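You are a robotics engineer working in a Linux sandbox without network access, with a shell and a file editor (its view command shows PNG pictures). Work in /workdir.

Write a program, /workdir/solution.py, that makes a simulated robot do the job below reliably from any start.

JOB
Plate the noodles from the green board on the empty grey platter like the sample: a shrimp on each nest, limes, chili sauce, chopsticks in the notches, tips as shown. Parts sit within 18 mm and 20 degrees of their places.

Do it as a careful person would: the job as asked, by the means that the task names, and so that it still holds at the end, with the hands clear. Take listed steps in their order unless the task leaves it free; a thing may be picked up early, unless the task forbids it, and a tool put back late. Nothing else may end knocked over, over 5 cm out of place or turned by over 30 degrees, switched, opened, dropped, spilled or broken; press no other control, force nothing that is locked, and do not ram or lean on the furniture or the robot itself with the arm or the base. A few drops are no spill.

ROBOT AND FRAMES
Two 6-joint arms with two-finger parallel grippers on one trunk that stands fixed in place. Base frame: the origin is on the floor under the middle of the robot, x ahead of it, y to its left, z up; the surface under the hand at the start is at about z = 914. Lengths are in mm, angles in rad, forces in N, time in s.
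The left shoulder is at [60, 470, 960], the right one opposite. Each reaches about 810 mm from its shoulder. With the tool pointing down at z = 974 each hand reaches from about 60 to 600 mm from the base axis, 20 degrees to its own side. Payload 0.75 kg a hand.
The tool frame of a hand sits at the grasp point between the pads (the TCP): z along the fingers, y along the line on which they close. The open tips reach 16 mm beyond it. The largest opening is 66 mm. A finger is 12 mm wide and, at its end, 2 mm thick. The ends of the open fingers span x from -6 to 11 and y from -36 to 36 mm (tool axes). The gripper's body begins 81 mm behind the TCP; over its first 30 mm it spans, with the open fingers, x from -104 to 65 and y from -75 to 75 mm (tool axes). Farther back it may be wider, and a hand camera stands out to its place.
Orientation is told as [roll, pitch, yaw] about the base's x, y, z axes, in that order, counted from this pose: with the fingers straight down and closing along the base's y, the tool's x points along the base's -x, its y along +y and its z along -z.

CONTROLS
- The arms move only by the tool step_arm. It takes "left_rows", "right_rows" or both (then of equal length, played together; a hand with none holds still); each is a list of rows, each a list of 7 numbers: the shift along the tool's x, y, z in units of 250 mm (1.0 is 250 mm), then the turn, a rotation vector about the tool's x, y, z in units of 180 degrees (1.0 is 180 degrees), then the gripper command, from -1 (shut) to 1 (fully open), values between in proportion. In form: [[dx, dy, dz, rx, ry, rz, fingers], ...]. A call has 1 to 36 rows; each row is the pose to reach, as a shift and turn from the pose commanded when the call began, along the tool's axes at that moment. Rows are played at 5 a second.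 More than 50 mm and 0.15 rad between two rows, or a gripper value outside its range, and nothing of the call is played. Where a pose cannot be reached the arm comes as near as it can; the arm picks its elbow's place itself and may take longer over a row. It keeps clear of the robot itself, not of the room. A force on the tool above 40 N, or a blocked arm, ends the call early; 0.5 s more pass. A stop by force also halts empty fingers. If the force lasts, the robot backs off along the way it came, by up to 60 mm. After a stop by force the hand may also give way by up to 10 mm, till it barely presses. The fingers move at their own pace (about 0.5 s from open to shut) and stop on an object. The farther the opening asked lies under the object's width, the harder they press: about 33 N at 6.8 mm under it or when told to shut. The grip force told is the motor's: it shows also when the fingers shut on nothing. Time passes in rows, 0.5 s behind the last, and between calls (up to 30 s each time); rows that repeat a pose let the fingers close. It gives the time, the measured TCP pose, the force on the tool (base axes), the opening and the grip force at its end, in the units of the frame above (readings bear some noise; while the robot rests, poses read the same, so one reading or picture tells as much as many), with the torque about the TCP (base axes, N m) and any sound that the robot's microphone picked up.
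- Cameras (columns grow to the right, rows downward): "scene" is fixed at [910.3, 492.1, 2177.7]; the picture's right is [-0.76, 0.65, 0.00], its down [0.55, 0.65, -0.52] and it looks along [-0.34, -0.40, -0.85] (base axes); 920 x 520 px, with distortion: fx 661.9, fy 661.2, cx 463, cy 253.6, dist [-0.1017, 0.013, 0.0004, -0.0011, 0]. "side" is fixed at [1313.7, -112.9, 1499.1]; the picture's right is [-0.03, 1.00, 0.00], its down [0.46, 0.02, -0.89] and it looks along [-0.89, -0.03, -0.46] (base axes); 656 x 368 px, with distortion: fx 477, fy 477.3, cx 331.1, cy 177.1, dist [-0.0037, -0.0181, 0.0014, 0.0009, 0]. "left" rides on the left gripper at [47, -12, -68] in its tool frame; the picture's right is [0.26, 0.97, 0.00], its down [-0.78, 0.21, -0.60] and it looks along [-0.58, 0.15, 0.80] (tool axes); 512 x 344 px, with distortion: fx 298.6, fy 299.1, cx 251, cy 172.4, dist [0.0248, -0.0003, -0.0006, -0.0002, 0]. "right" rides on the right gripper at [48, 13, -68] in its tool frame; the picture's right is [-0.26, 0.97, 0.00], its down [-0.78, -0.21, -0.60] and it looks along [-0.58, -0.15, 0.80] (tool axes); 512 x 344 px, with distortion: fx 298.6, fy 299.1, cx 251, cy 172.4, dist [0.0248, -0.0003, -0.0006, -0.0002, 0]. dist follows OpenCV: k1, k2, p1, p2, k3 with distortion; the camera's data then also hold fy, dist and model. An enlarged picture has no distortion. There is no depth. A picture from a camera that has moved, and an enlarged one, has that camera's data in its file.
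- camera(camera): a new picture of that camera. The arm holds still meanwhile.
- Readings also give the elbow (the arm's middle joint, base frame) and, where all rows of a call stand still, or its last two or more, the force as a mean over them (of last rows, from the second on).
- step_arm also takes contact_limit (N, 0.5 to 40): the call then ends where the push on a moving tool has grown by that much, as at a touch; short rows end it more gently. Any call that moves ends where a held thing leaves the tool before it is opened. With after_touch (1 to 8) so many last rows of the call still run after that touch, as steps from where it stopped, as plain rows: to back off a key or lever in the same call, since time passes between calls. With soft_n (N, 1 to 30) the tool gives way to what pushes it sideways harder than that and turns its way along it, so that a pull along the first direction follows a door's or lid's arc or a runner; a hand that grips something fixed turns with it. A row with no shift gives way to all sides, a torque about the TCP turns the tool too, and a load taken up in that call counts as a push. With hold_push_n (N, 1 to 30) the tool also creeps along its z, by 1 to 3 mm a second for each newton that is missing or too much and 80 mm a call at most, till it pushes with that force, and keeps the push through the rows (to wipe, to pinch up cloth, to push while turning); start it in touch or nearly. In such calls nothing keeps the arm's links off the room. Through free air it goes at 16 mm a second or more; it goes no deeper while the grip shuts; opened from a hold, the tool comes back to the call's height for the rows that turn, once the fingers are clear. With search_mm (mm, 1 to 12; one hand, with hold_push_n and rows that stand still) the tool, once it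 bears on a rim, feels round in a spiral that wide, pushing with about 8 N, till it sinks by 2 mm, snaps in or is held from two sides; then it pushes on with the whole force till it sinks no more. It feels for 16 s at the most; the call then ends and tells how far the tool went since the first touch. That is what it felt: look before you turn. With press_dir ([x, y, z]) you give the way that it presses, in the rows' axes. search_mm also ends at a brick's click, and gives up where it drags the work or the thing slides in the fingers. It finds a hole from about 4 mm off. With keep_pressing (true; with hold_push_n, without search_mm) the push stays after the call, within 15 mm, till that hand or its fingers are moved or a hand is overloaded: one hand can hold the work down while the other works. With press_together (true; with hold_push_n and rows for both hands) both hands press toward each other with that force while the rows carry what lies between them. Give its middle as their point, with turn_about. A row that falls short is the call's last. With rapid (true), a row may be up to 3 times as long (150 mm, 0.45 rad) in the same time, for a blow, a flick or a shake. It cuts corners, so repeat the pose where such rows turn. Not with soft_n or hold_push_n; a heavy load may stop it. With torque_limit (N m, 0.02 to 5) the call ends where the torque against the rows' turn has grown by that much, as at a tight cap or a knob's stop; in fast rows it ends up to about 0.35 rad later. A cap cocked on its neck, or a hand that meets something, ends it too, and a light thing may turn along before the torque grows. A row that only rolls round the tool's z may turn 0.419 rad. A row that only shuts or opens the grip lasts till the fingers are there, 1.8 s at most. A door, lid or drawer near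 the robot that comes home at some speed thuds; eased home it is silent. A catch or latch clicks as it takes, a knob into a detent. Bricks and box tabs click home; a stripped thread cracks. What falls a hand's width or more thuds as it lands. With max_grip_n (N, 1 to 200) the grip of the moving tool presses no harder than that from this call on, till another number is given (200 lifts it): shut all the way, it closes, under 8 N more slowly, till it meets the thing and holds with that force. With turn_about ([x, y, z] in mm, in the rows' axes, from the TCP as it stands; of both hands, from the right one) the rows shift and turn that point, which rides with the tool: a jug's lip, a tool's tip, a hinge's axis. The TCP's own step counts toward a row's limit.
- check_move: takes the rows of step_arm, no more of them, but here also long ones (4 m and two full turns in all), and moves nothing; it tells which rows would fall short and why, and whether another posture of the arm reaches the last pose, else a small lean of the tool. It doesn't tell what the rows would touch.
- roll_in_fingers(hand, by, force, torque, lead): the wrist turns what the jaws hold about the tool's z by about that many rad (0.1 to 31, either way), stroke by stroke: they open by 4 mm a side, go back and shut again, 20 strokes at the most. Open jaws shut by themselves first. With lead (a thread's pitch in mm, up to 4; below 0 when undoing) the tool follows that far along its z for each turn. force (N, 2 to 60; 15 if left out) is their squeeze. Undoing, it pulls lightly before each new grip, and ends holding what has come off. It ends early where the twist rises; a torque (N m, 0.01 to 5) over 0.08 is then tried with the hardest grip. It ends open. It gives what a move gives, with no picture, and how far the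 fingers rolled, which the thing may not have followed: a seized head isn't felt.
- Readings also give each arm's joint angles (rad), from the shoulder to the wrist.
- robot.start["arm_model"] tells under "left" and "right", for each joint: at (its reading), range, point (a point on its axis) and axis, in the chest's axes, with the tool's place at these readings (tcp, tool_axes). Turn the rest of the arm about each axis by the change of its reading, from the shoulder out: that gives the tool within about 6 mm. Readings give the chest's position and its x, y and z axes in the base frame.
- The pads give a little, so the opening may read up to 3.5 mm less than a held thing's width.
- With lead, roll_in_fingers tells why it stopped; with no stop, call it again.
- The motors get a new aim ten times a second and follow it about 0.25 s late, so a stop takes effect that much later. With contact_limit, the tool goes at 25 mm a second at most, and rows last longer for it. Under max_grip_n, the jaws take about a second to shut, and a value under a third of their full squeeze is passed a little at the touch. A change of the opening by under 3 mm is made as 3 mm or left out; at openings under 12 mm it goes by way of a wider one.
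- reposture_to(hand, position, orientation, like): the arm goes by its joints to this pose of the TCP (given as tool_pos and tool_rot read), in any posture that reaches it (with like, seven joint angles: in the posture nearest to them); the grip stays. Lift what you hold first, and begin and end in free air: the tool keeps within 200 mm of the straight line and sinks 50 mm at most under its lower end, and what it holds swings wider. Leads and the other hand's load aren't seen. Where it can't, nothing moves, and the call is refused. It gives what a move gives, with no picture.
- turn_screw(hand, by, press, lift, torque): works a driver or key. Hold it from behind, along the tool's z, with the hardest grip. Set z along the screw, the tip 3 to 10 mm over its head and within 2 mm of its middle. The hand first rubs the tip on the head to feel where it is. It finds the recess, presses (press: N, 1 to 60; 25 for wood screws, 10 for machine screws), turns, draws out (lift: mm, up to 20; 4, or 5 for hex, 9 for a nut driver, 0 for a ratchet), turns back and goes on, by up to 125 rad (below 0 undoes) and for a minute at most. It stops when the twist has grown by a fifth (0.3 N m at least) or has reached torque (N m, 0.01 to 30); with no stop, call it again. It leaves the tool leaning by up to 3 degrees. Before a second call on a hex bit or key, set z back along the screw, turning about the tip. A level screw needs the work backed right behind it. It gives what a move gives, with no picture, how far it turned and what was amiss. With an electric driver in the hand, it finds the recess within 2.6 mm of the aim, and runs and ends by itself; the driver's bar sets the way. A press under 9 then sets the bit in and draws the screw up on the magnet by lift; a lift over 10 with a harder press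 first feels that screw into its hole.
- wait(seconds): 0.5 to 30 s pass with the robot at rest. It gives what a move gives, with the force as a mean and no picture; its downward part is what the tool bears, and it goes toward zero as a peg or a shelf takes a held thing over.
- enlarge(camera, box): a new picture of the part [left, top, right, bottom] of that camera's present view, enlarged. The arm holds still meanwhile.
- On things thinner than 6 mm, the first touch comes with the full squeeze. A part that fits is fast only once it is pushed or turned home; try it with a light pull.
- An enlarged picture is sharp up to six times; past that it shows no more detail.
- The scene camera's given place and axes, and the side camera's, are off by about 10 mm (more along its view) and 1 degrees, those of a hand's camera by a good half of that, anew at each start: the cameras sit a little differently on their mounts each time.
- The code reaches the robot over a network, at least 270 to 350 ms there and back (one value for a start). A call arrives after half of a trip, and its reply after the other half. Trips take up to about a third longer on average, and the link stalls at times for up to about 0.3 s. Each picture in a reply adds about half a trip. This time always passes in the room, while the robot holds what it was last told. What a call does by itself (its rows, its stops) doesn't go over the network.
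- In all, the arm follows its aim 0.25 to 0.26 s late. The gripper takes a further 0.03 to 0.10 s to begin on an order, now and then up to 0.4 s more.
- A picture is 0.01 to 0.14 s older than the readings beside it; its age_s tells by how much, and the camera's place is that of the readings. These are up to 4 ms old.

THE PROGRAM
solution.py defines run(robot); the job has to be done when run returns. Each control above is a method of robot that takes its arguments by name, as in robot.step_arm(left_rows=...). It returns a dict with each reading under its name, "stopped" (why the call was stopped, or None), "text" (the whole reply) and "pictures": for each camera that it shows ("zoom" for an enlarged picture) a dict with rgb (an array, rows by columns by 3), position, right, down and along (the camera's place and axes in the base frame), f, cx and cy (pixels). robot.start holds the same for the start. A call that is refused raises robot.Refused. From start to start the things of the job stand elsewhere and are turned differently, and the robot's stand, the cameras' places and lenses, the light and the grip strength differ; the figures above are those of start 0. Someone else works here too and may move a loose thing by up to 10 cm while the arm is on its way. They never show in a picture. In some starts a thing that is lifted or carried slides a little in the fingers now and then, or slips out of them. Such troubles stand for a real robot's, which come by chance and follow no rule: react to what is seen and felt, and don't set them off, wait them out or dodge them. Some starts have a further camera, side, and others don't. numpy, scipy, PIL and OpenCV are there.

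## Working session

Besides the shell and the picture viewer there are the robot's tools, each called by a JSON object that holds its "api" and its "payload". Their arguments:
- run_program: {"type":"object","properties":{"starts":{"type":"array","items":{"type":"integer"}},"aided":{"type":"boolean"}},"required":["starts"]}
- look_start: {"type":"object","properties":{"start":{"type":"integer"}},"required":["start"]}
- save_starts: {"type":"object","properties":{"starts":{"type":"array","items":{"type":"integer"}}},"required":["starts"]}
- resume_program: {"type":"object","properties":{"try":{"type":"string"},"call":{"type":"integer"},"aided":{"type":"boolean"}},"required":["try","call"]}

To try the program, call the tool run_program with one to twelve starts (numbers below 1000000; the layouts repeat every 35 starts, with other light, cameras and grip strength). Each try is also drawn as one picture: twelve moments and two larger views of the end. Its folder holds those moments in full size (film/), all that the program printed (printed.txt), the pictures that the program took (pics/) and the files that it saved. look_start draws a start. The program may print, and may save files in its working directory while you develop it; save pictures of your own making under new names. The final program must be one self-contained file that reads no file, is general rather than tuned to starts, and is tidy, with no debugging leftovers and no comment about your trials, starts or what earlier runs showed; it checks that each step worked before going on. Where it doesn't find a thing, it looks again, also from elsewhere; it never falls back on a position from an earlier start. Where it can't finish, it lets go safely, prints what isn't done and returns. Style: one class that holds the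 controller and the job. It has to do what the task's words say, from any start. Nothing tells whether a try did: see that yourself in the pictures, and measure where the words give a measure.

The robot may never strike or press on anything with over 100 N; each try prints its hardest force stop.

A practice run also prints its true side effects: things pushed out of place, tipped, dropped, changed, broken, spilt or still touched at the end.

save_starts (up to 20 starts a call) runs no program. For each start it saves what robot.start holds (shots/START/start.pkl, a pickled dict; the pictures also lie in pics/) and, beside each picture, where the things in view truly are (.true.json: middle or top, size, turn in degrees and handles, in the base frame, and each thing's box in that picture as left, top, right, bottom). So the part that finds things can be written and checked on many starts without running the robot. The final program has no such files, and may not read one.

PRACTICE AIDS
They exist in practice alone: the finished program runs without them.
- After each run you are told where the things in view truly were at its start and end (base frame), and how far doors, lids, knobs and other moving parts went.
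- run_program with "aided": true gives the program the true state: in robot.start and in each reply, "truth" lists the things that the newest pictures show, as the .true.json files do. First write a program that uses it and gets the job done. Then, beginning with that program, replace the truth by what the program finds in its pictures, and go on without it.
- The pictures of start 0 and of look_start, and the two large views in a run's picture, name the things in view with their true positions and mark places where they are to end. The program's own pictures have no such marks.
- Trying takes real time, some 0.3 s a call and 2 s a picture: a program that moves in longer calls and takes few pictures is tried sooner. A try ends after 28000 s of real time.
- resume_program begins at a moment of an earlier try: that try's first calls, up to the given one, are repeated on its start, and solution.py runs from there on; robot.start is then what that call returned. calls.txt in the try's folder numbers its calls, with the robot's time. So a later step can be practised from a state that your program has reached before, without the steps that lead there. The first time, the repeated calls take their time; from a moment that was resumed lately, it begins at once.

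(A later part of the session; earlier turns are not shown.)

```bash
cd /workdir; cat src/b_see.py
```

```text
# The calibration is one vector. Each entry: its prior deviations.
CALIBRATION = {
    'scene': (12, 12, 20, 0.018, 0.018, 0.018),
    'platter': (25, 25, 0.08), 'board': (25, 25, 0.08),
    **{(hand, 'joints'): (0.012, 0.004, 0.005, 0.045, 0.035, 0.05) for hand in SIDE},
    **{(hand, 'base'): (5, 4, 1) for hand in SIDE},
    **{(hand, 'tool'): (0.8, 0.5, 0.5) for hand in SIDE},
    **{(hand, 'eye'): (4, 4, 7, 0.006, 0.006, 0.006) for hand in SIDE},
    **{(camera, 'shake'): (0.4, 0.4, 0.4, 0.002, 0.002, 0.002) for camera in ('scene', *SIDE)},
}
SLOT = {name: slice(end - len(CALIBRATION[name]), end)
        for name, end in zip(CALIBRATION, np.cumsum([len(entry) for entry in CALIBRATION.values()]))}
RELAY_COST, SHOVE_COST = 2.0, 7.0
IN_HAND_NOISE = (2.5, 3, 2, 0.25, 0.14, 0.25)  # a smaller slide of a held part, in the tool's axes, is hardly believed


class Plater:
    """The controller and the job."""

    def __init__(self, robot):
        self.robot, self.readings, self.rng = robot, robot.start, np.random.default_rng(0)
        self.spread = np.diag(np.concatenate(list(CALIBRATION.values())) ** 2.0)
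        self.state = np.zeros(len(self.spread))
        self.white = {camera: np.array([0.2, 0.35, 5.0]) for camera in ('scene', *SIDE)}
        self.mount = {hand: inverse(self.read_tool(hand)) @ develop(robot.start['pictures'][hand], self.white[hand]).told
                      for hand in SIDE}
        self.scene_mount = develop(robot.start['pictures']['scene'], self.white['scene']).told
        self.aim = {hand: joints_of(hand, self.read_tool(hand)) for hand in SIDE}
        self.grip, self.aim_spread = dict.fromkeys(SIDE, 1.0), dict.fromkeys(SIDE, AIM_SPREAD)
        self.things, self.held, self.failed_grips, self.tries = [], None, [], dict.fromkeys(KINDS, 0)
        self.grip_costs, self.relays = {kind: grips.costs for kind, grips in GRIPS.items()}, 0
        self.front_edge, self.notch_vote = (0, 0, 230), 0.0
        self.map_ground()

    # -------------------------------------------------------------------------------------- where things are

    def read_tool(self, hand):
        axes = Rotation.from_euler('xyz', self.readings[hand + '_tool_rot']).as_matrix() @ DOWN
        return pose(axes, self.readings[hand + '_tool_pos'])

    def true_tool(self, hand, joints, state):
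        tool = tool_of(hand, joints + state[..., SLOT[hand, 'joints']]) @ self.flange(hand, state)
        return shifted(tool, state[..., SLOT[hand, 'base']])

    @staticmethod
    def flange(hand, state):
        return pose(position=state[..., SLOT[hand, 'tool']]) @ twist(state[..., SLOT[hand, 'shake']])

    def tool(self, hand):
        """Where the tool truly is."""
        return self.true_tool(hand, joints_of(hand, self.read_tool(hand)), self.state)

    def joints_for(self, hand, tool):
        """The joint readings at which the tool is truly at this pose."""
        tool = shifted(tool, -self.state[SLOT[hand, 'base']]) @ inverse(self.flange(hand, self.state))
        return joints_of(hand, tool) - self.state[SLOT[hand, 'joints']]

    def eye(self, hand, state):
        return self.mount[hand] @ twist(state[..., SLOT[hand, 'eye']])

    def camera(self, view, state):
        if view.name == 'scene':
            return view.told @ twist(state[..., SLOT['scene']] + state[..., SLOT['scene', 'shake']])
        joints = joints_of(view.name, view.told @ inverse(self.mount[view.name]))
        return self.true_tool(view.name, joints, state) @ self.eye(view.name, state)

    def tray(self, name, state=None):
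        place = (self.state if state is None else state)[..., SLOT[name]]
        return pose(about(Z, place[..., 2]), place * (1, 1, 0) + COUNTER * Z)

    def nearest_tray(self, thing):
        return min(TRAYS, key=lambda name: (np.abs((inverse(self.tray(name)) @ thing.pose)[:2, 3]) - np.array(TRAY_SIZE[name]) / 2).max())

    def forget(self, name, value=0.0):
        slot = SLOT[name]
        self.state[slot], self.spread[slot], self.spread[:, slot] = value, 0, 0
        self.spread[slot, slot] = np.diag(np.square(CALIBRATION[name]))

    def map_ground(self):
        self.ground = np.full(MAP_SIZE[::-1], COUNTER, np.float32)
        for name, heights in RELIEFS.items():
            back = 2 * (inverse(self.tray(name)) @ pose(position=np.append(MAP_ORIGIN, 0)))[:2, [0, 1, 3]]
            back[:, 2] += np.array(heights.shape[::-1]) // 2
            laid = cv2.warpAffine(heights, back, MAP_SIZE, flags=cv2.INTER_NEAREST | cv2.WARP_INVERSE_MAP)
            self.ground = np.maximum(self.ground, COUNTER + laid)
        x, y = np.meshgrid(*(np.arange(size, dtype=np.float32) + origin for size, origin in zip(MAP_SIZE, MAP_ORIGIN)))
        inland = x - np.polyval(self.front_edge, y)
        sample = transform(self.tray('platter'), TRAYS['platter'].pieces[0])[:, 1].min() - 15
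        vacant = np.minimum(COUNTER_DEPTH - inland, y - sample)
        self.room = np.minimum(inland, vacant).astype(np.float32)
        self.wider_ground = {margin: grown(self.ground, margin) for margin in (2, 6, 14)}
        self.wider_ground[14][vacant < -20] = COUNTER + SURROUNDINGS

    def others(self, thing):
        return [other for other in self.things if other is not thing]

    def knows(self, thing):
        return any(other is thing for other in self.things)

    def missing(self):
        known = [thing.kind for thing in self.things + [self.held] * bool(self.held)]
        return [name for name, kind in KINDS.items() if known.count(name) < kind.count]

    def support(self, kind):
        """The height map that a part of this kind can lie on."""
        return with_things(self.ground, [thing for thing in self.things if kind == 'shrimp' and thing.kind == 'nest'])

    # -------------------------------------------------------------------------------------- seeing

    def picture(self, camera, points=None):
        """A new view; of the scene camera enlarged so that it just shows these points."""
        if points is None:
            picture = self.robot.camera(camera=camera)['pictures'][camera]
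        else:
            lens = self.robot.start['pictures'][camera]
            seen = transform(inverse(self.scene_mount @ twist(self.state[SLOT['scene']])), points)
            flat = seen[:, :2] / seen[:, 2:]
            pixels = flat * (1 + lens['dist'][0] * (flat ** 2).sum(1, keepdims=True)) * lens['f'] + (lens['cx'], lens['cy'])
            whole = np.array(lens['rgb'].shape[1::-1])
            size = whole * np.clip((np.ptp(pixels, axis=0) / whole).max(), 1 / 6, 1)
            corner = np.clip((pixels.min(0) + pixels.max(0) - size) / 2, 0, whole - size)
            picture = self.robot.enlarge(camera=camera, box=[int(v) for v in (*corner, *(corner + size))])['pictures']['zoom']
        view = develop(picture, self.white[camera])
        view.name, self.white[camera] = camera, view.white
        self.forget((camera, 'shake'))
        view.pose, view.frame = self.camera(view, self.state), view.hidden
        if camera in SIDE:
            view.opening = self.readings[camera + '_gripper_width']
            self.hide_fingers(view)
        return view

    def finger_sights(self, view):
        dark = np.clip(-4 * view.colour[..., 2] - 1.4, view.chance['robot'], 1)
        return [Record(view=view, shape=shape, evidence=dark, hidden=view.frame, spacing=1,
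                       place=lambda state, y=side * view.opening / 2: inverse(self.eye(view.name, state)) @ pose(position=y * Y))
                for side, shape in FINGERS.items()]

    def hide_fingers(self, view):
        view.hidden = view.frame | (cv2.dilate(view.black.view(np.uint8), np.ones((7, 7), np.uint8)) > 0)
        for sight in self.finger_sights(view):
            view.hidden |= silhouette(view, sight.shape, sight.place(self.state), 4)

    def fit_fingers(self, hand, views):
        """Find the place of a hand's camera on the hand, from the best of several first guesses."""
        fits = []
        for view in views:
            view.hidden = view.frame
        sights = [sight for view in views[::2] for sight in self.finger_sights(view)]
        for guess in grid((-8, 0, 8), (-4, 4), (-9, 9)):
            self.forget((hand, 'eye'), np.append(guess, (0, 0, 0)))
            state, spread = fit_outlines(sights, self.state, self.spread, (12, 10, 8, 6, 4, 3, 2, 1, 0.7))
            fits.append((np.nan_to_num([sight.share for sight in sights]).mean(), state, spread))
        share, self.state, self.spread = max(fits, key=lambda fit: fit[0])
        self.fits = fits
        for view in views:
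            self.hide_fingers(view)
        return share > 0.75

    def find_tray(self, view, name):
        """Find a tray anew, as a rectangle of its colour and size. The sample's platter shows less of the colour."""
        chance, spots = from_above(view, view.chance[name] * ~view.hidden, COUNTER + 12, 4)
        chance[spots[..., 0] < 250] = 0
        old, offsets = self.state[SLOT[name]].copy(), grid(*[np.arange(-240, 241, 4)] * 2)[:, ::-1]
        near = np.linalg.norm(spots - old[:2], axis=-1) < 150 if old.any() else spots[..., 0] < 620
        found = []
        for angle in old[2] + np.radians(np.arange(-90, 90, 2)):
            out = (np.abs(offsets @ about(Z, angle)[:2, :2]) - np.array(TRAY_SIZE[name]) / 2).max(1).reshape(121, 121)
            inside, border, ring = out < 0, (out < 0) & (out > -20), (out > 4) & (out < 24)
            template = (inside / inside.sum() + border / border.sum()) / 2 - ring / ring.sum()
            score = cv2.filter2D(chance, -1, template, borderType=cv2.BORDER_CONSTANT)[near]
            found.append((score.max(), (*spots[near][score.argmax()], angle)))
        score, place = max(found)
        self.score = score
        if score > 0.35:
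            riders = [thing for thing in self.things if self.nearest_tray(thing) == name]
            before = self.tray(name)
            self.forget(name, place)
            for thing in riders:
                thing.pose = self.tray(name) @ inverse(before) @ thing.pose
            self.map_ground()
        return score > 0.35

    def find_front_edge(self, view):
        """Find the gentle curve along which the bright counter begins."""
        curves, y = grid(np.arange(4) * 1e-4, np.arange(-0.21, 0.13, 0.015), np.arange(210, 350, 3)), np.arange(-300, 550, 20)
        points = np.stack(np.broadcast_arrays(curves @ np.vander(y, 3).T, y, COUNTER), -1)
        bright = np.clip(1.3 + 4 * view.colour[..., 2], 0, 1)
        inside, outside = (lookup(bright, project(view, transform(inverse(view.pose), points + step * X))) for step in (4, -4))
        self.front_edge = curves[(inside - outside).mean(1).argmax()]
        self.map_ground()

    def cover(self, view, things, margin=3):
        hidden = view.hidden.copy()
        for thing in things:
            hidden |= silhouette(view, KINDS[thing.kind].shape, inverse(view.pose) @ thing.pose, margin)
        return hidden

    def screen(self, view, frame):
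        """The pixels in which a tray may hide the foot of a thing that lies behind it, at this pose."""
        middle, hidden = frame[:3, 3], np.zeros_like(view.hidden)
        levels = height_at(self.ground, middle + np.outer((0, 10, 20, 25), unit((view.pose[:3, 3] - middle) * (1, 1, 0))))
        for name, shape in TRAYS.items() if levels[0] == COUNTER < levels.max() else ():
            hidden |= silhouette(view, shape, inverse(view.pose) @ self.tray(name)) & (view.chance[name] > 0.3)
        return hidden

    def tray_sights(self, view):
        """The platter is seen by the top of its rim, the board together with its dark sides."""
        hidden = self.cover(view, self.things + [self.held] * bool(self.held))
        evidence = {name: np.exp(-((view.colour[..., :2] - np.float32(SURFACES[name][:2])) ** 2).sum(-1) / 0.013)
                    for name in TRAYS}
        evidence['board'] = np.clip(-5 * view.colour[..., 2] - 1.75, evidence['board'], 1)
        return [Record(name=name, view=view, shape=shape, hidden=hidden, spacing=4, evidence=evidence[name],
                       place=lambda state, name=name: inverse(self.camera(view, state)) @ self.tray(name, state))
                for name, shape in TRAYS.items()]

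    def fit_trays(self, views, reaches):
        """Refine the calibration on the trays' outlines. Gives the sights that do not match."""
        sights = [sight for view in views for sight in self.tray_sights(view)]
        state, spread = fit_outlines(sights, self.state, self.spread, reaches)
        wrong = [sight for sight in sights if sight.share < 0.4]
        self.sights = sights
        if wrong:
            state, spread = fit_outlines([sight for sight in sights if sight.share >= 0.4], self.state, self.spread, reaches)
        for thing in self.things:
            nearest = self.nearest_tray(thing)
            thing.pose = self.tray(nearest, state) @ inverse(self.tray(nearest)) @ thing.pose
        self.state, self.spread = state, spread
        for view in views:
            view.pose = self.camera(view, state)
        self.map_ground()
        return wrong

    def orient_board(self, view):
        """Turn the board's frame so that its rests lie under the red chopsticks."""
        strip = grid(np.arange(-130, 20, 2), np.arange(-105, -40), (REST_TOP + 4,))
        placed = inverse(view.pose) @ self.tray('board')
        here, opposite = (lookup(view.chance['red'], project(view, transform(placed, strip * (k, k, 1)))).sum() for k in (1, -1))
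        if opposite > here:
            self.state[SLOT['board']][2] += np.pi
            self.map_ground()

    def weigh_notches(self, view):
        """Add to the vote on which end of the platter has the notches: there the rim's brightness varies."""
        rims = np.array([grid(end * np.arange(96, 147), side * np.array([80.5, 82, 83.5]), (17,))
                         for end in (1, -1) for side in (1, -1)])
        pixels = project(view, transform(inverse(view.pose) @ self.tray('platter'), rims))
        if not lookup(self.cover(view, self.things).view(np.uint8), pixels, cv2.INTER_NEAREST).any():
            light = lookup(view.colour, pixels)[..., 2].reshape(2, 2, -1, 3)
            variation = np.abs(light[:, :, 3:] - light[:, :, :-3]).mean((1, 2, 3))
            self.notch_vote += np.log(variation[0] / variation[1])

    def quality(self, view, thing, hidden):
        """The share of a thing that is in view, and how well that share matches (1 is best)."""
        placed = inverse(view.pose) @ thing.pose
        evidence = evidence_for(view, thing.kind, hidden)
        match, area = agreement(view, thing.kind, evidence, placed)
        evidence[~hidden] = NEUTRAL + 1
        visible = agreement(view, thing.kind, evidence, placed)[0]
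        return visible / area, match / max(visible, 1e-6) / (1 - NEUTRAL)

    def seat(self, thing):
        """Lay a thing level on its support where it cannot be leaning, or hardly is. Gives whether it lies level."""
        shape, heights = KINDS[thing.kind].shape, self.support(thing.kind)
        level = levelled(shape, thing.pose, heights)
        even = np.ptp(height_at(heights, transform(level, shape.skin * (1.1, 1.1, 1)))) < 1
        offset = np.abs((transform(level, shape.skin) - transform(thing.pose, shape.skin))[:, 2]).max()
        if offset < (12 if even else 4):
            thing.pose = level
        return thing.pose is level

    def polish(self, view, thing, hidden):
        """Fit a thing's outline, and rate how well the thing then explains the picture."""
        level = thing is not self.held and self.seat(thing)
        kind, placed = KINDS[thing.kind], inverse(view.pose) @ thing.pose
        evidence = np.minimum(evidence_for(view, thing.kind, view.frame).max(-1), 1)
        sight = Record(view=view, shape=kind.shape, evidence=evidence, hidden=hidden, spacing=2,
                       place=lambda step: placed @ twist(step))
        doubt = kind.doubt * ((1, 1, 0.2, 0.2, 0.2, 1) if level else (1, 1, 0.3, 0.6, 0.6, 1) if thing is self.held else 1)
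        step = fit_outlines([sight], np.zeros(6), np.diag(doubt ** 2), (3, 3, 2, 2, 1.5, 1.2))[0]
        if sight.share > 0.35:
            thing.pose = thing.pose @ twist(step)
            if level:
                self.seat(thing)
        thing.edge, (thing.visible, thing.match) = np.nan_to_num(sight.share), self.quality(view, thing, hidden)
        seated = thing.kind == 'stick' and np.abs(thing.pose[2, 3] - STICK_SEATS).min() < 1
        thing.score = thing.visible * (thing.match + thing.edge - 0.9) + 0.08 * seated
        return thing

    def locate(self, view, kind, starts, hidden):
        """The part that explains the picture best, of those that lie stable near these poses."""
        shape, evidence, heights, back = KINDS[kind].shape, evidence_for(view, kind, hidden), self.support(kind), inverse(view.pose)
        area, fits = agreement(view, kind, evidence, back @ starts)[1].mean() * (1 - NEUTRAL), []

        def judge(poses):
            poses = lowered(shape, poses, heights)
            return poses, agreement(view, kind, evidence, back @ poses)[0] / area - 0.1 * wobble(shape, poses, heights)
        untilted = climb(judge, starts, KINDS[kind].play * (1, 1, 1, 0, 0, 1), 9, self.rng)
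        for found in (*untilted[:2], *climb(judge, starts, KINDS[kind].play, 11, self.rng)[:3]):
            if kind == 'lime':
                found = min(found, found @ LIME_FLIP, key=lean)
            if kind == 'stick':
                slid = found @ pose(position=np.outer(np.arange(-30, 31), Y))
                drift = np.linalg.norm(slid[:, None, :3, 3] - starts[:, :3, 3], axis=-1).min(1)
                found = slid[(agreement(view, kind, evidence, back @ slid)[0] / area - 0.002 * drift).argmax()]
            fits.append(self.polish(view, Record(kind=kind, pose=found), hidden))
            fits[-1].score -= 0.1 * wobble(shape, lowered(shape, fits[-1].pose, heights), heights)
        return max(fits, key=lambda fit: fit.score)

    def in_front(self, view, thing):
        distance = [np.linalg.norm(other.pose[:3, 3] - view.pose[:3, 3]) - 2 * other.pose[2, 3]
                    for other in (thing, *self.things)]
        nearer = [other for other, d in zip(self.things, distance[1:]) if d < distance[0] and other is not thing]
        return nearer + [self.held] * bool(self.held)

    def track(self, view, thing, focus):
        """Drop a thing that is gone, and follow one that has clearly moved or is in focus."""
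        hidden, before = self.cover(view, self.in_front(view, thing)) | self.screen(view, thing.pose), thing.pose
        visible, distance = self.quality(view, thing, hidden)[0], np.linalg.norm(before[:3, 3] - view.pose[:3, 3])
        if visible < (0.12 if focus else 0.3) or not focus and self.quality(view, thing, view.frame)[0] < 0.97:
            return
        best = self.polish(view, Record(kind=thing.kind, pose=before), hidden)
        if best.edge < 0.8 or best.match < 0.85 or lean(best.pose) > 0.05 or thing.kind == 'stick':
            starts = shifted(before, self.rng.normal(0, 4, (4, 3)) * (1, 1, 0)) if thing.kind == 'lime' else before[None]
            found = self.locate(view, thing.kind, starts, hidden)
            best = found if found.score > best.score + 0.03 else best
        old, new = project(view, transform(inverse(view.pose) @ np.array([before, best.pose]), KINDS[thing.kind].shape.skin))
        thing.match, thing.edge = best.match, best.edge
        if best.match < (0.25 if thing.kind == 'nest' else 0.5):
            self.things = self.others(thing)
        elif focus or np.linalg.norm(new - old, axis=1).max() * distance / view.f > 3.5:
            thing.pose = best.pose
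        if thing.kind == 'shrimp' and np.linalg.norm(difference(before, best.pose)[3:]) < 0.15:
            thing.pose = pose((before if focus else best.pose)[:3, :3], thing.pose[:3, 3])  # its turn shows best from afar

    def detect(self, view):
        """Look for the parts that are not known yet."""
        for name in self.missing():
            hidden = self.cover(view, [thing for thing in self.things if (name, thing.kind) != ('shrimp', 'nest')], 1)
            for starts in islice(self.guesses(view, name, hidden), KINDS[name].count + 2):
                thing = self.locate(view, name, starts, hidden | self.screen(view, starts[0]))
                if thing.visible > 0.5 and thing.match > 0.6 and thing.edge > 0.25 and thing.match + thing.edge > 1.05:
                    hidden = hidden | self.cover(view, [thing], 1)
                    if self.quality(view, thing, view.hidden)[0] > 0.95:
                        self.things.append(thing)
                if name not in self.missing():
                    break

    def guesses(self, view, name, hidden):
        """For each likely place of a part, as seen from above, yield starting poses."""
        kind, heights = KINDS[name], self.support(name)[::2, ::2]
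        evidence = evidence_for(view, name, hidden)[..., 0] * ~hidden
        if name == 'shrimp':
            evidence += view.chance['red'] * ~hidden
        elif name != 'stick':
            evidence = evidence_for(view, name, hidden).max(-1) * ~hidden
        above, spots = from_above(view, evidence, heights + kind.half, 2)
        above[self.room[::2, ::2] < -10] = 0
        above[np.linalg.norm(spots - view.pose[:2, 3], axis=-1) > view.f / 0.6] = 0
        angles, size = np.linspace(0, 2 * np.pi, 90 if name == 'stick' else 1, endpoint=False), 57 if name == 'stick' else 16
        responses = []
        for angle in angles:
            points = kind.shape.points[kind.shape.parts == 0] if name == 'stick' else kind.shape.points
            template = np.zeros((2 * size + 1,) * 2, np.float32)
            hull = cv2.convexHull(np.round((points @ about(Z, angle).T)[:, :2] / 2 + size).astype(np.int32))
            cv2.fillConvexPoly(template, hull, 1)
            responses.append(cv2.filter2D(above, -1, template / template.sum(), borderType=cv2.BORDER_CONSTANT))
        response, angle_at = np.max(responses, 0), angles[np.argmax(responses, 0)]
        while response.max() > 0.3:
            at = np.unravel_index(response.argmax(), response.shape)
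            spot, angle = np.append(spots[at], heights[at] + kind.half), angle_at[at]
            local = (spots - spots[at]) @ about(Z, angle)[:2, :2]
            response[np.linalg.norm(local / ((12, 130) if name == 'stick' else 36), axis=-1) < 1] = 0
            if name == 'stick':
                sight = (view.pose[:3, 3] - spot) / (view.pose[2, 3] - spot[2])
                yield np.array([pose(about(Z, angle + back * np.pi), spot - 50 * back * about(Z, angle)[:, 1] + rise * sight)
                                for back, rise in product((0, 1), (0, 7, 14))])
            else:
                yield pose(about(Z, np.linspace(0, 2 * np.pi, 2 if kind.round else 8, endpoint=False)), spot)

    def misplaced_trays(self, view):
        """Refine the calibration on a view. Gives the names of the trays that it does not show in their places."""
        for name in TRAYS:
            self.spread[SLOT[name], SLOT[name]] += np.diag(np.square([0.4, 0.4, 0.002]))
        return [sight.name for sight in self.fit_trays([view], (4, 3, 2, 1.5))]
```

```bash
cd /workdir; cat src/c_plan.py src/d_move.py
```

```text
    # -------------------------------------------------------------------------------------- planning

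    def obstacles(self, things):
        """Height maps of the trays and these things: with a tight margin, with an easy one, and for travel."""
        return Record(**{name: with_things(self.wider_ground[margin], things, margin) + np.float32(FLOOR_GAP)
                         for name, margin in (('tight', 2), ('easy', 6), ('far', 14))})

    def strain(self, hand, tools, openings, widths, obstacles):
        """The cost of tool poses: infinite out of reach or in collision, else low where upright and roomy."""
        joints = self.joints_for(hand, tools)
        possible = ((joints > JOINT_RANGE[0]) & (joints < JOINT_RANGE[1])).all(-1) & (lean(tools) > np.pi - 1)
        costs, tools, joints = np.full(possible.shape, np.inf), tools[possible], joints[possible]
        if len(tools):
            openings, widths = (np.broadcast_to(values, possible.shape)[possible] for values in (openings, widths))
            fingers = np.concatenate([fingers_at(tools, openings), fingers_at(tools, widths, FINGER_POINTS[:6])], 1)
            tight, easy, body, far = ((points[..., 2] - height_at(heights, points)).min(-1) for points, heights in (
                (fingers, obstacles.tight), (fingers, obstacles.easy),
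                (transform(tools, BODY_POINTS), obstacles.easy), (transform(tools, BODY_POINTS), obstacles.far)))
            cost = ((np.pi - lean(tools)) / 0.6) ** 2 + 4 * np.maximum(0.8 - joints[:, 2], 0) + (joints[:, 5] / 5) ** 2
            costs[possible] = np.where((tight > 0) & (body > 5), cost + (easy < 0) + (far < 15), np.inf)
        return costs

    def holds(self, hand, kind, placed, turns, obstacles, which=slice(None)):
        """For a part at these poses, each grip's cost and tool pose, with the best of the turns."""
        grips = GRIPS[kind]
        tools = (placed[..., None, :, :] @ turns.poses)[..., None, :, :] @ grips.tools[which]
        costs = self.strain(hand, tools, grips.openings[which], grips.widths[which], obstacles) + turns.costs[:, None]
        return costs.min(-2), np.take_along_axis(tools, costs.argmin(-2)[..., None, :, None, None], -4)[..., 0, :, :, :]

    def pick_costs(self, hand, thing):
        grips = GRIPS[thing.kind]
        costs, tools = self.holds(hand, thing.kind, thing.pose, AS_IT_LIES[thing.kind], self.obstacles(self.others(thing)))
        for failed in self.failed_grips:
            costs = costs + np.exp(-((difference(failed, tools) / np.repeat((25, 0.25), 3)) ** 2).sum(-1))
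        if thing.kind == 'lime':  # tips that are meant to slide on the ground must neither miss it nor meet a step
            wide, narrow = (fingers_at(tools, gap, FINGER_POINTS[:6]) for gap in (grips.openings, grips.widths - 4))
            wide = wide[..., 2] - height_at(-grown(-self.ground, 2), wide)
            narrow = narrow[..., 2] - height_at(self.ground, narrow)
            uneven = (lean(thing.pose) > 0.1) | (wide.min(-1) > 3) | ((wide > 7) & (narrow < 2.5)).any(-1)
            costs = costs + 2 * SHOVE_COST * (uneven & (grips.heights > 0))
        return costs + self.grip_costs[thing.kind], tools

    def put_costs(self, hand, kind, goal, things):
        return self.holds(hand, kind, goal, LEEWAY[kind], self.obstacles(things))[0]

    def free_spots(self, kind, others):
        """Poses between the arms at which a part can be set down for a while, and their costs."""
        shape, spots = KINDS[kind].shape, grid(np.arange(300, 561, 15), np.arange(-210, 211, 15), (0,))
        distance = np.max([np.linalg.norm((spots - shoulder(hand))[:, :2], axis=1) for hand in SIDE], 0)
        angles = np.radians([0] if KINDS[kind].round else range(0, 360, 20))
        poses, base = pose(about(Z, angles), spots[:, None]), shape.points[shape.normals[:, 2] < -0.5]
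        feet = transform(poses, base[::len(base) // 30])
        level = height_at(self.wider_ground[6], feet).max(-1)
        margin, least = (14, 0.99) if kind == 'lime' else (6, 0.75)
        borne = (height_at(-grown(-self.ground, margin), feet) == level[..., None]).mean(-1)
        free = height_at(with_things(np.zeros_like(self.ground), others, 20), feet).max(-1) == 0
        poses[..., 2, 3] = level - shape.skin[:, 2].min()
        room = height_at(self.room, feet).min(-1)
        costs = 4 * (1 - borne) + 0.6 * (level == COUNTER) + np.maximum(60 - room, 0) / 20
        costs = np.where(free & (borne > least) & (room > (15 if kind == 'stick' else 35)), costs, np.inf)
        order, chosen = np.argsort(costs.min(1) + distance / 30), []
        for k in order[np.isfinite(costs.min(1)[order])]:
            if len(chosen) < 16 and all(np.linalg.norm(spots[k] - spots[other]) > 25 for other in chosen):
                chosen.append(k)
        usable = np.isfinite(costs[chosen])
        return poses[chosen][usable], costs[chosen][usable]

    def by_spots(self, hand, kind, costs, spots, obstacles):
        """For each spot, the least cost of a move between it and the pose that these grip costs are for."""
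        costs = np.where((GRIPS[kind].heights > FLOOR_GAP) | (kind == 'lime'), costs, np.inf)
        order = np.argsort(costs)
        firsts = np.sort(np.unique(GRIPS[kind].families[order], return_index=True)[1])
        which = order[firsts][np.isfinite(costs[order[firsts]])][:30]
        if not len(which) or not len(spots):
            return np.full(len(spots), np.inf)
        return (self.holds(hand, kind, spots, FOR_A_WHILE[kind], obstacles, which)[0] + costs[which]).min(-1)

    def route(self, thing, goal):
        """The best next move toward a goal: straight there, or to a free spot from which another grip gets there."""
        kind, others = thing.kind, self.others(thing)
        picks = {hand: self.pick_costs(hand, thing)[0] for hand in SIDE}
        puts = {hand: self.put_costs(hand, kind, goal, others) for hand in SIDE}
        moves = [Record(cost=(picks[hand] + puts[hand]).min(), hand=hand, goal=goal) for hand in SIDE]
        relay_cost = RELAY_COST * (1 + self.relays)
        if min(move.cost for move in moves) > relay_cost:
            obstacles = self.obstacles(others)
            spots, costs = self.free_spots(kind, others)
            costs = costs + np.min([self.by_spots(hand, kind, puts[hand] + self.grip_costs[kind], spots, obstacles)
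                                    for hand in SIDE], 0)
            for hand in SIDE if len(spots) else ():
                total = costs + self.by_spots(hand, kind, picks[hand], spots, obstacles)
                moves.append(Record(cost=total.min() + relay_cost, hand=hand, goal=spots[total.argmin()]))
        move = min(moves, key=lambda move: move.cost)
        move.thing, move.final, move.path = thing, move.goal is goal, None
        best_pick, best_put = (min(costs.min() for costs in table.values()) for table in (picks, puts))
        if kind in ('lime', 'shrimp') and np.isfinite(best_put) and (np.isinf(move.cost) or best_pick > SHOVE_COST):
            shove = self.plan_shove(thing)
            if shove and (np.isinf(move.cost) or shove.cost < best_pick):
                return shove
        return move

    def plan_shove(self, thing):
        """A push with the inside of a finger that takes a thing onto level, open ground, and never up a step. Or None."""
        middle, others = thing.pose[:3, 3], self.others(thing)
        skin, obstacles = KINDS[thing.kind].shape.skin @ thing.pose[:3, :3].T, self.obstacles(others)
        crowd, level, moves = with_things(self.ground, others, 5), height_at(self.ground, middle + skin).max(), []
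        tilts, flips = np.radians(grid(TILTS[::2], (0, 180))).T
        for angle, length in product(np.radians(range(0, 360, 15)), (15, 25, 35, 45, 60)):
            way = about(Z, angle) @ Y
            end, swept = middle + length * way, middle + skin + np.linspace(8, length, 8)[:, None, None] * way
            uneven = [np.ptp(height_at(crowd, end + scale * skin)) > 1 for scale in (1.15, 1.5, 1.9)]
            room = height_at(self.room, end[None])[0]
            if uneven[0] or room < 30 or height_at(crowd, swept).max() > level:
                continue
            back, front = (skin @ way).min(), (skin @ way).max()
            opening = min(front - back + 14, OPEN)
            steps = np.linspace((front + back) / 2, back + length + opening / 2, 10)
            axes = about(Z, angle) @ about(Y, tilts) @ DOWN @ about(Z, flips)
            tools = pose(axes[:, None], middle + np.outer(steps, way)) @ pose(position=-TIP)
            fingers = fingers_at(tools, opening)
            tools = shifted(tools, ((height_at(self.wider_ground[6], fingers) - fingers[..., 2]).max(-1) + 2.5)[..., None] * Z)
            height = height_at(self.ground, end[None])[0] + KINDS[thing.kind].half
            too_high = ((tools @ pose(position=TIP))[..., 2, 3] > np.linspace(middle[2], height, 10) + 3.5).any(-1)
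            jams = height > middle[2] and lean(thing.pose) > 0.44
            remote = min(np.linalg.norm((end - shoulder(hand))[:2]) for hand in SIDE)
            cost = SHOVE_COST + length / 40 + 0.6 * sum(uneven) + max(remote - 560, 0) / 25 + max(60 - room, 0) / 15
            for hand in SIDE:
                costs = self.strain(hand, tools, opening, opening, obstacles).max(-1) + 6 * jams + 8 * too_high
                moves.append(Record(cost=cost + costs.min(), hand=hand, thing=thing, path=tools[costs.argmin()], opening=opening))
        return min((move for move in moves if np.isfinite(move.cost)), key=lambda move: move.cost, default=None)

    def choose_grip(self, move, near=None):
        """The best grip for a move, if possible close to a tool pose that was chosen before. None if it is a bad one."""
        thing = move.thing
        costs, tools = self.pick_costs(move.hand, thing)
        costs = costs + self.put_costs(move.hand, thing.kind, move.goal, self.others(thing))
        if near is not None:
            costs = costs + np.minimum(2 * np.linalg.norm(difference(near, tools)[:, 3:], axis=1), 1)
        k, grips = costs.argmin(), GRIPS[thing.kind]
        return Record(tool=tools[k], width=grips.widths[k], opening=grips.openings[k]) if costs[k] < move.cost + 5 else None

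    def places(self):
        """The sample's places on the empty platter (the farthest a little nearer), each with the thing that fills it."""
        places = []
        for kind, x, y, degrees in SAMPLE:
            ideal = self.tray('platter') @ pose(about(Z, np.radians(degrees)), (x, y, 0))
            inward = min(((shoulder(hand) - ideal[:3, 3]) * (1, 1, 0) for hand in SIDE), key=np.linalg.norm)
            nearer = 0 if kind == 'stick' else np.clip((np.linalg.norm(inward) - 630) / 6, 0, 9)
            place = Record(kind=kind, ideal=ideal, pose=shifted(ideal, nearer * unit(inward)), ready=True)
            if kind == 'shrimp':
                nest = next(other.thing for other in places if np.linalg.norm((other.pose - place.pose)[:2, 3]) < 5)
                place.ready = nest is not None
                place.pose[:2, 3] = nest.pose[:2, 3] if nest else place.pose[:2, 3]
            place.pose = lowered(KINDS[kind].shape, place.pose, self.support(kind) if place.ready else self.ground + 30)
            place.thing = next((thing for thing in self.things if self.fills(thing, place)), None)
            places.append(place)
        return places

    @staticmethod
    def fills(thing, place):
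        if thing.kind != place.kind or not place.ready:
            return False
        offset = inverse(place.pose) @ thing.pose
        if thing.kind == 'stick':
            ends = transform(offset, np.outer((-1, 1), 82 * Y))
            return np.abs(ends[:, 0]).max() < 4 and offset[1, 1] > 0 and abs(offset[1, 3]) < 11
        turned = 0 if KINDS[thing.kind].round else abs(heading(offset))
        return (np.linalg.norm(offset[:3, 3]) < 11 and np.linalg.norm((thing.pose - place.ideal)[:2, 3]) < 15
                and turned < np.radians(15) and lean(offset) < 0.3)

    def ease(self, place, things):
        return min((self.put_costs(hand, place.kind, place.pose, things) + GRIPS[place.kind].costs).min() for hand in SIDE)

    def next_move(self, places):
        """Follow the task's order, but put off a part that keeps failing or would be badly in the way of a later one."""
        done = [place.thing for place in places if place.thing]
        empty = [place for place in places if not place.thing]
        costs = [self.ease(place, done) for place in empty]
        kinds = sorted(KINDS, key=lambda name: self.tries[name] // (7 * KINDS[name].count))
        queue = [place for _, place in sorted(zip(costs, empty), key=lambda pair: (kinds.index(pair[1].kind), -pair[0]))]
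        for strict in (True, False):
            for place in queue:
                added = [place] + [other for other in empty if not other.ready and
                                   np.linalg.norm((other.pose - place.pose)[:2, 3]) < 5]
                if not place.ready or strict and any(
                        self.ease(other, done + added) > cost + 2.5 for other, cost in zip(empty, costs)
                        if 5 < np.linalg.norm((other.pose - place.pose)[:2, 3]) < 170):
                    continue
                loose = [thing for thing in self.things if thing.kind == place.kind and not any(thing is t for t in done)]
                moves = [self.route(thing, place.pose) for thing in loose if self.is_free(place, thing)]
                move = min(moves, key=lambda move: move.cost, default=None)
                if move and np.isfinite(move.cost):
                    return move
        return None

    def is_free(self, place, thing):
        """Whether nothing but this thing lies on a place."""
        points = transform(place.pose, KINDS[place.kind].shape.skin)
        heights = with_things(np.zeros_like(self.ground), self.others(thing))
        return (height_at(heights, points) < points[:, 2] + 4).all()

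    # -------------------------------------------------------------------------------------- moving

    def within_reach(self, hand, tools):
        """The poses, drawn toward the shoulder as far as the arm's length and the wrist's bend ask."""
        for _ in range(15):
            wrist = wrist_of(hand, tools) - self.state[SLOT[hand, 'base']]
            too_far = np.linalg.norm(wrist[..., :2], axis=-1) - np.sqrt(STRETCH ** 2 - wrist[..., 2] ** 2)
            too_bent = self.joints_for(hand, tools)[..., 4] - (JOINT_STOPS[1, 4] - 0.04)
            pull = np.where(too_far > 0.1, too_far, np.maximum(110 * too_bent, 0))
            if pull.max() < 0.1:
                break
            tools = shifted(tools, -pull[..., None] * unit(wrist * (1, 1, 0)))
        return tools

    def play(self, hand, aims, **limits):
        """Command these joint angles, one in each row. Gives whether all were played."""
        for first in range(0, len(aims), 36):
            steps = difference(tool_of(hand, self.aim[hand]), tool_of(hand, np.array(aims[first:first + 36])))
            rows = np.c_[steps / np.repeat((250, np.pi), 3), np.full(len(steps), self.grip[hand])]
            try:
                self.readings = self.robot.step_arm(**{hand + '_rows': rows.tolist()}, **limits)
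            except self.robot.Refused:
                return False
            self.aim[hand] = aims[first + len(steps) - 1]
            if self.readings['stopped'] or 'out of reach' in self.readings['text']:
                self.aim[hand], self.aim_spread[hand] = joints_of(hand, self.read_tool(hand)), AIM_SPREAD
                return False
        return True

    def move(self, hand, waypoints, pace, touching=False):
        """Lead the tool on straight lines through true poses, at a pace in mm a row. Gives whether it was not stopped.

        Each joint's aim is set ahead by its sag and its friction. What is left of an error corrects the next
        aims, unless the move is meant to end in a touch.
        """
        path, aims = [], [self.aim[hand]]
        for start, end in zip([self.tool(hand), *waypoints], waypoints):
            step = difference(start, end)
            count = int(max(np.linalg.norm(step[:3]) / pace, np.linalg.norm(step[3:]) / min(pace / 200, 0.13))) + 1
            path.extend(start @ twist(np.outer(np.arange(1, count + 1) / count, step)))
        joints = before = joints_of(hand, self.read_tool(hand))
        lead = self.aim[hand] + slack(hand, joints)[0] - joints
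        way = np.unwrap([joints, *self.joints_for(hand, self.within_reach(hand, np.array(path)))], axis=0)
        for wanted in way[1:].clip(*JOINT_STOPS):
            sag, band = slack(hand, wanted)
            moving = np.abs(wanted - joints) > 4e-4
            lead = np.where(moving, np.sign(wanted - joints) * band, np.clip(lead, -band, band))
            joints = np.where(moving, wanted, joints)
            aims.extend(in_rows(hand, aims[-1], joints - sag + lead))
        if not self.play(hand, aims[1:]):
            return False
        if not touching:
            self.learn_aim(hand, joints_of(hand, self.read_tool(hand)) - joints, joints != before)
        return True

    def learn_aim(self, hand, error, driven):
        """Rows count from a commanded pose that is not told. Estimate it from the joints' errors (a Kalman step)."""
        def corrected(step):
            return joints_of(hand, MIDDLE @ twist(step) @ inverse(MIDDLE) @ tool_of(hand, self.aim[hand]))
        slopes = (corrected(1e-5 * np.eye(6)) - corrected(np.zeros(6))).T / 1e-5
        spread, noise = self.aim_spread[hand] + AIM_DRIFT, np.diag(np.where(driven, 1, 25) * JOINT_SCATTER ** 2)
        total = slopes @ spread @ slopes.T + noise
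        total += noise * max(error @ np.linalg.solve(total, error) / 12 - 1, 0)
        gain = spread @ slopes.T @ np.linalg.inv(total)
        self.aim[hand], self.aim_spread[hand] = corrected(gain @ error), spread - gain @ slopes @ spread

    def miss(self, hand, target):
        """How far the tool is from a target."""
        return np.linalg.norm(self.tool(hand)[:3, 3] - self.within_reach(hand, target)[:3, 3])

    def settle(self, hand, target, pace):
        """Go to the target and correct what is left of an error. Gives whether the tool got there."""
        for attempt in range(3):
            if not self.move(hand, [target], pace) or self.miss(hand, target) > 8:
                return False
            if self.miss(hand, target) < 1.5:
                break
        return self.miss(hand, target) < 3.5

    def upward_push(self, hand):
        """The push from below on the tool as the shoulder feels it: of all joints, it shows the least friction."""
        arm = (self.tool(hand)[:3, 3] - shoulder(hand)) / 1000
        moment = np.cross(arm, self.readings[hand + '_contact_force']) + self.readings[hand + '_ft_torque']
        return np.cross(Z, moment) @ arm / (arm[:2] @ arm[:2])

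    def touch_down(self, hand, target):
        """Go on a little past the target, until the floor is felt. Gives whether the tool was not stopped."""
        for depth in range(1, 8):
            if not self.move(hand, [shifted(target, -depth * Z)], 3, touching=True):
                return False
            if self.upward_push(hand) > 3.5:
                break
        return True

    def set_fingers(self, hand, opening, **limits):
        self.grip[hand] = 2 * opening / OPEN - 1
        self.play(hand, [self.aim[hand]] * 2, **limits)
        return self.readings[hand + '_gripper_width']

    def headroom(self, hand, tools, heights):
        """How far the hand and its load are above the height map at these poses."""
        opening = max(self.readings[hand + '_gripper_width'], (self.grip[hand] + 1) * OPEN / 2)
        points = [fingers_at(tools, opening), transform(tools, BODY_POINTS)]
        if self.held:
            points.append(transform(tools @ self.held.in_hand, KINDS[self.held.kind].shape.skin))
        points = np.concatenate(points, -2)
        return (points[..., 2] - height_at(heights, points)).min(-1)

    def travel(self, hand, target, pace=36):
        """Rise as far as things on the way ask, swing over by the joints with the load level, and come down.

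        Gives whether the tool got there.
        """
        heights = self.obstacles(self.things).far
        for attempt in range(3):
            start = self.tool(hand)
            ends = joints_of(hand, np.array([start, self.within_reach(hand, target)]))
            swing = np.linalg.norm(target[:3, 3] - start[:3, 3]) / pace + np.abs(ends[1] - ends[0]).max() / 0.2
            arc = tool_of(hand, np.linspace(*ends, int(swing) + 2))
            for _ in range(3 if self.held else 0):
                ups = (arc @ self.held.in_hand)[:, :3, 2]
                arc[:, :3, :3] = turn(np.cross(ups, unit(np.linspace(ups[0], ups[-1], len(arc))))) @ arc[:, :3, :3]
            for _ in range(2):
                arc = self.within_reach(hand, arc)
                needed = arc[:, 2, 3] + np.maximum(12 - self.headroom(hand, arc, heights), 0)
                arc[:, 2, 3] = (needed - 0.4 * np.linalg.norm(arc[:, None, :2, 3] - arc[:, :2, 3], axis=-1)).max(1)
            easy_start = shifted(start, min(8, arc[0, 2, 3] - start[2, 3]) * Z)
            easy_end = shifted(target, min(10, arc[-1, 2, 3] - target[2, 3]) * Z)
            if self.move(hand, [easy_start, *arc, easy_end, target], pace) and self.miss(hand, target) < 7:
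                return True
            if self.held and not self.still_holds(hand):
                break
        return False

    def pinches(self, hand, thing):
        """Whether the fingers are still as far apart as the thing keeps them."""
        return self.readings[hand + '_gripper_width'] > max(0.6 * thing.width, thing.shut + 2)

    def still_holds(self, hand):
        self.set_fingers(hand, self.held.shut)
        return self.pinches(hand, self.held)

    def park(self, hand):
        """Take an empty hand out of the scene camera's view and out of the other arm's way."""
        target = pose(about(Z, -0.9 * SIDE[hand]) @ DOWN, (250, -700 * SIDE[hand], 1140))
        if self.miss(hand, target) > 40:
            self.travel(hand, target, 42)
```

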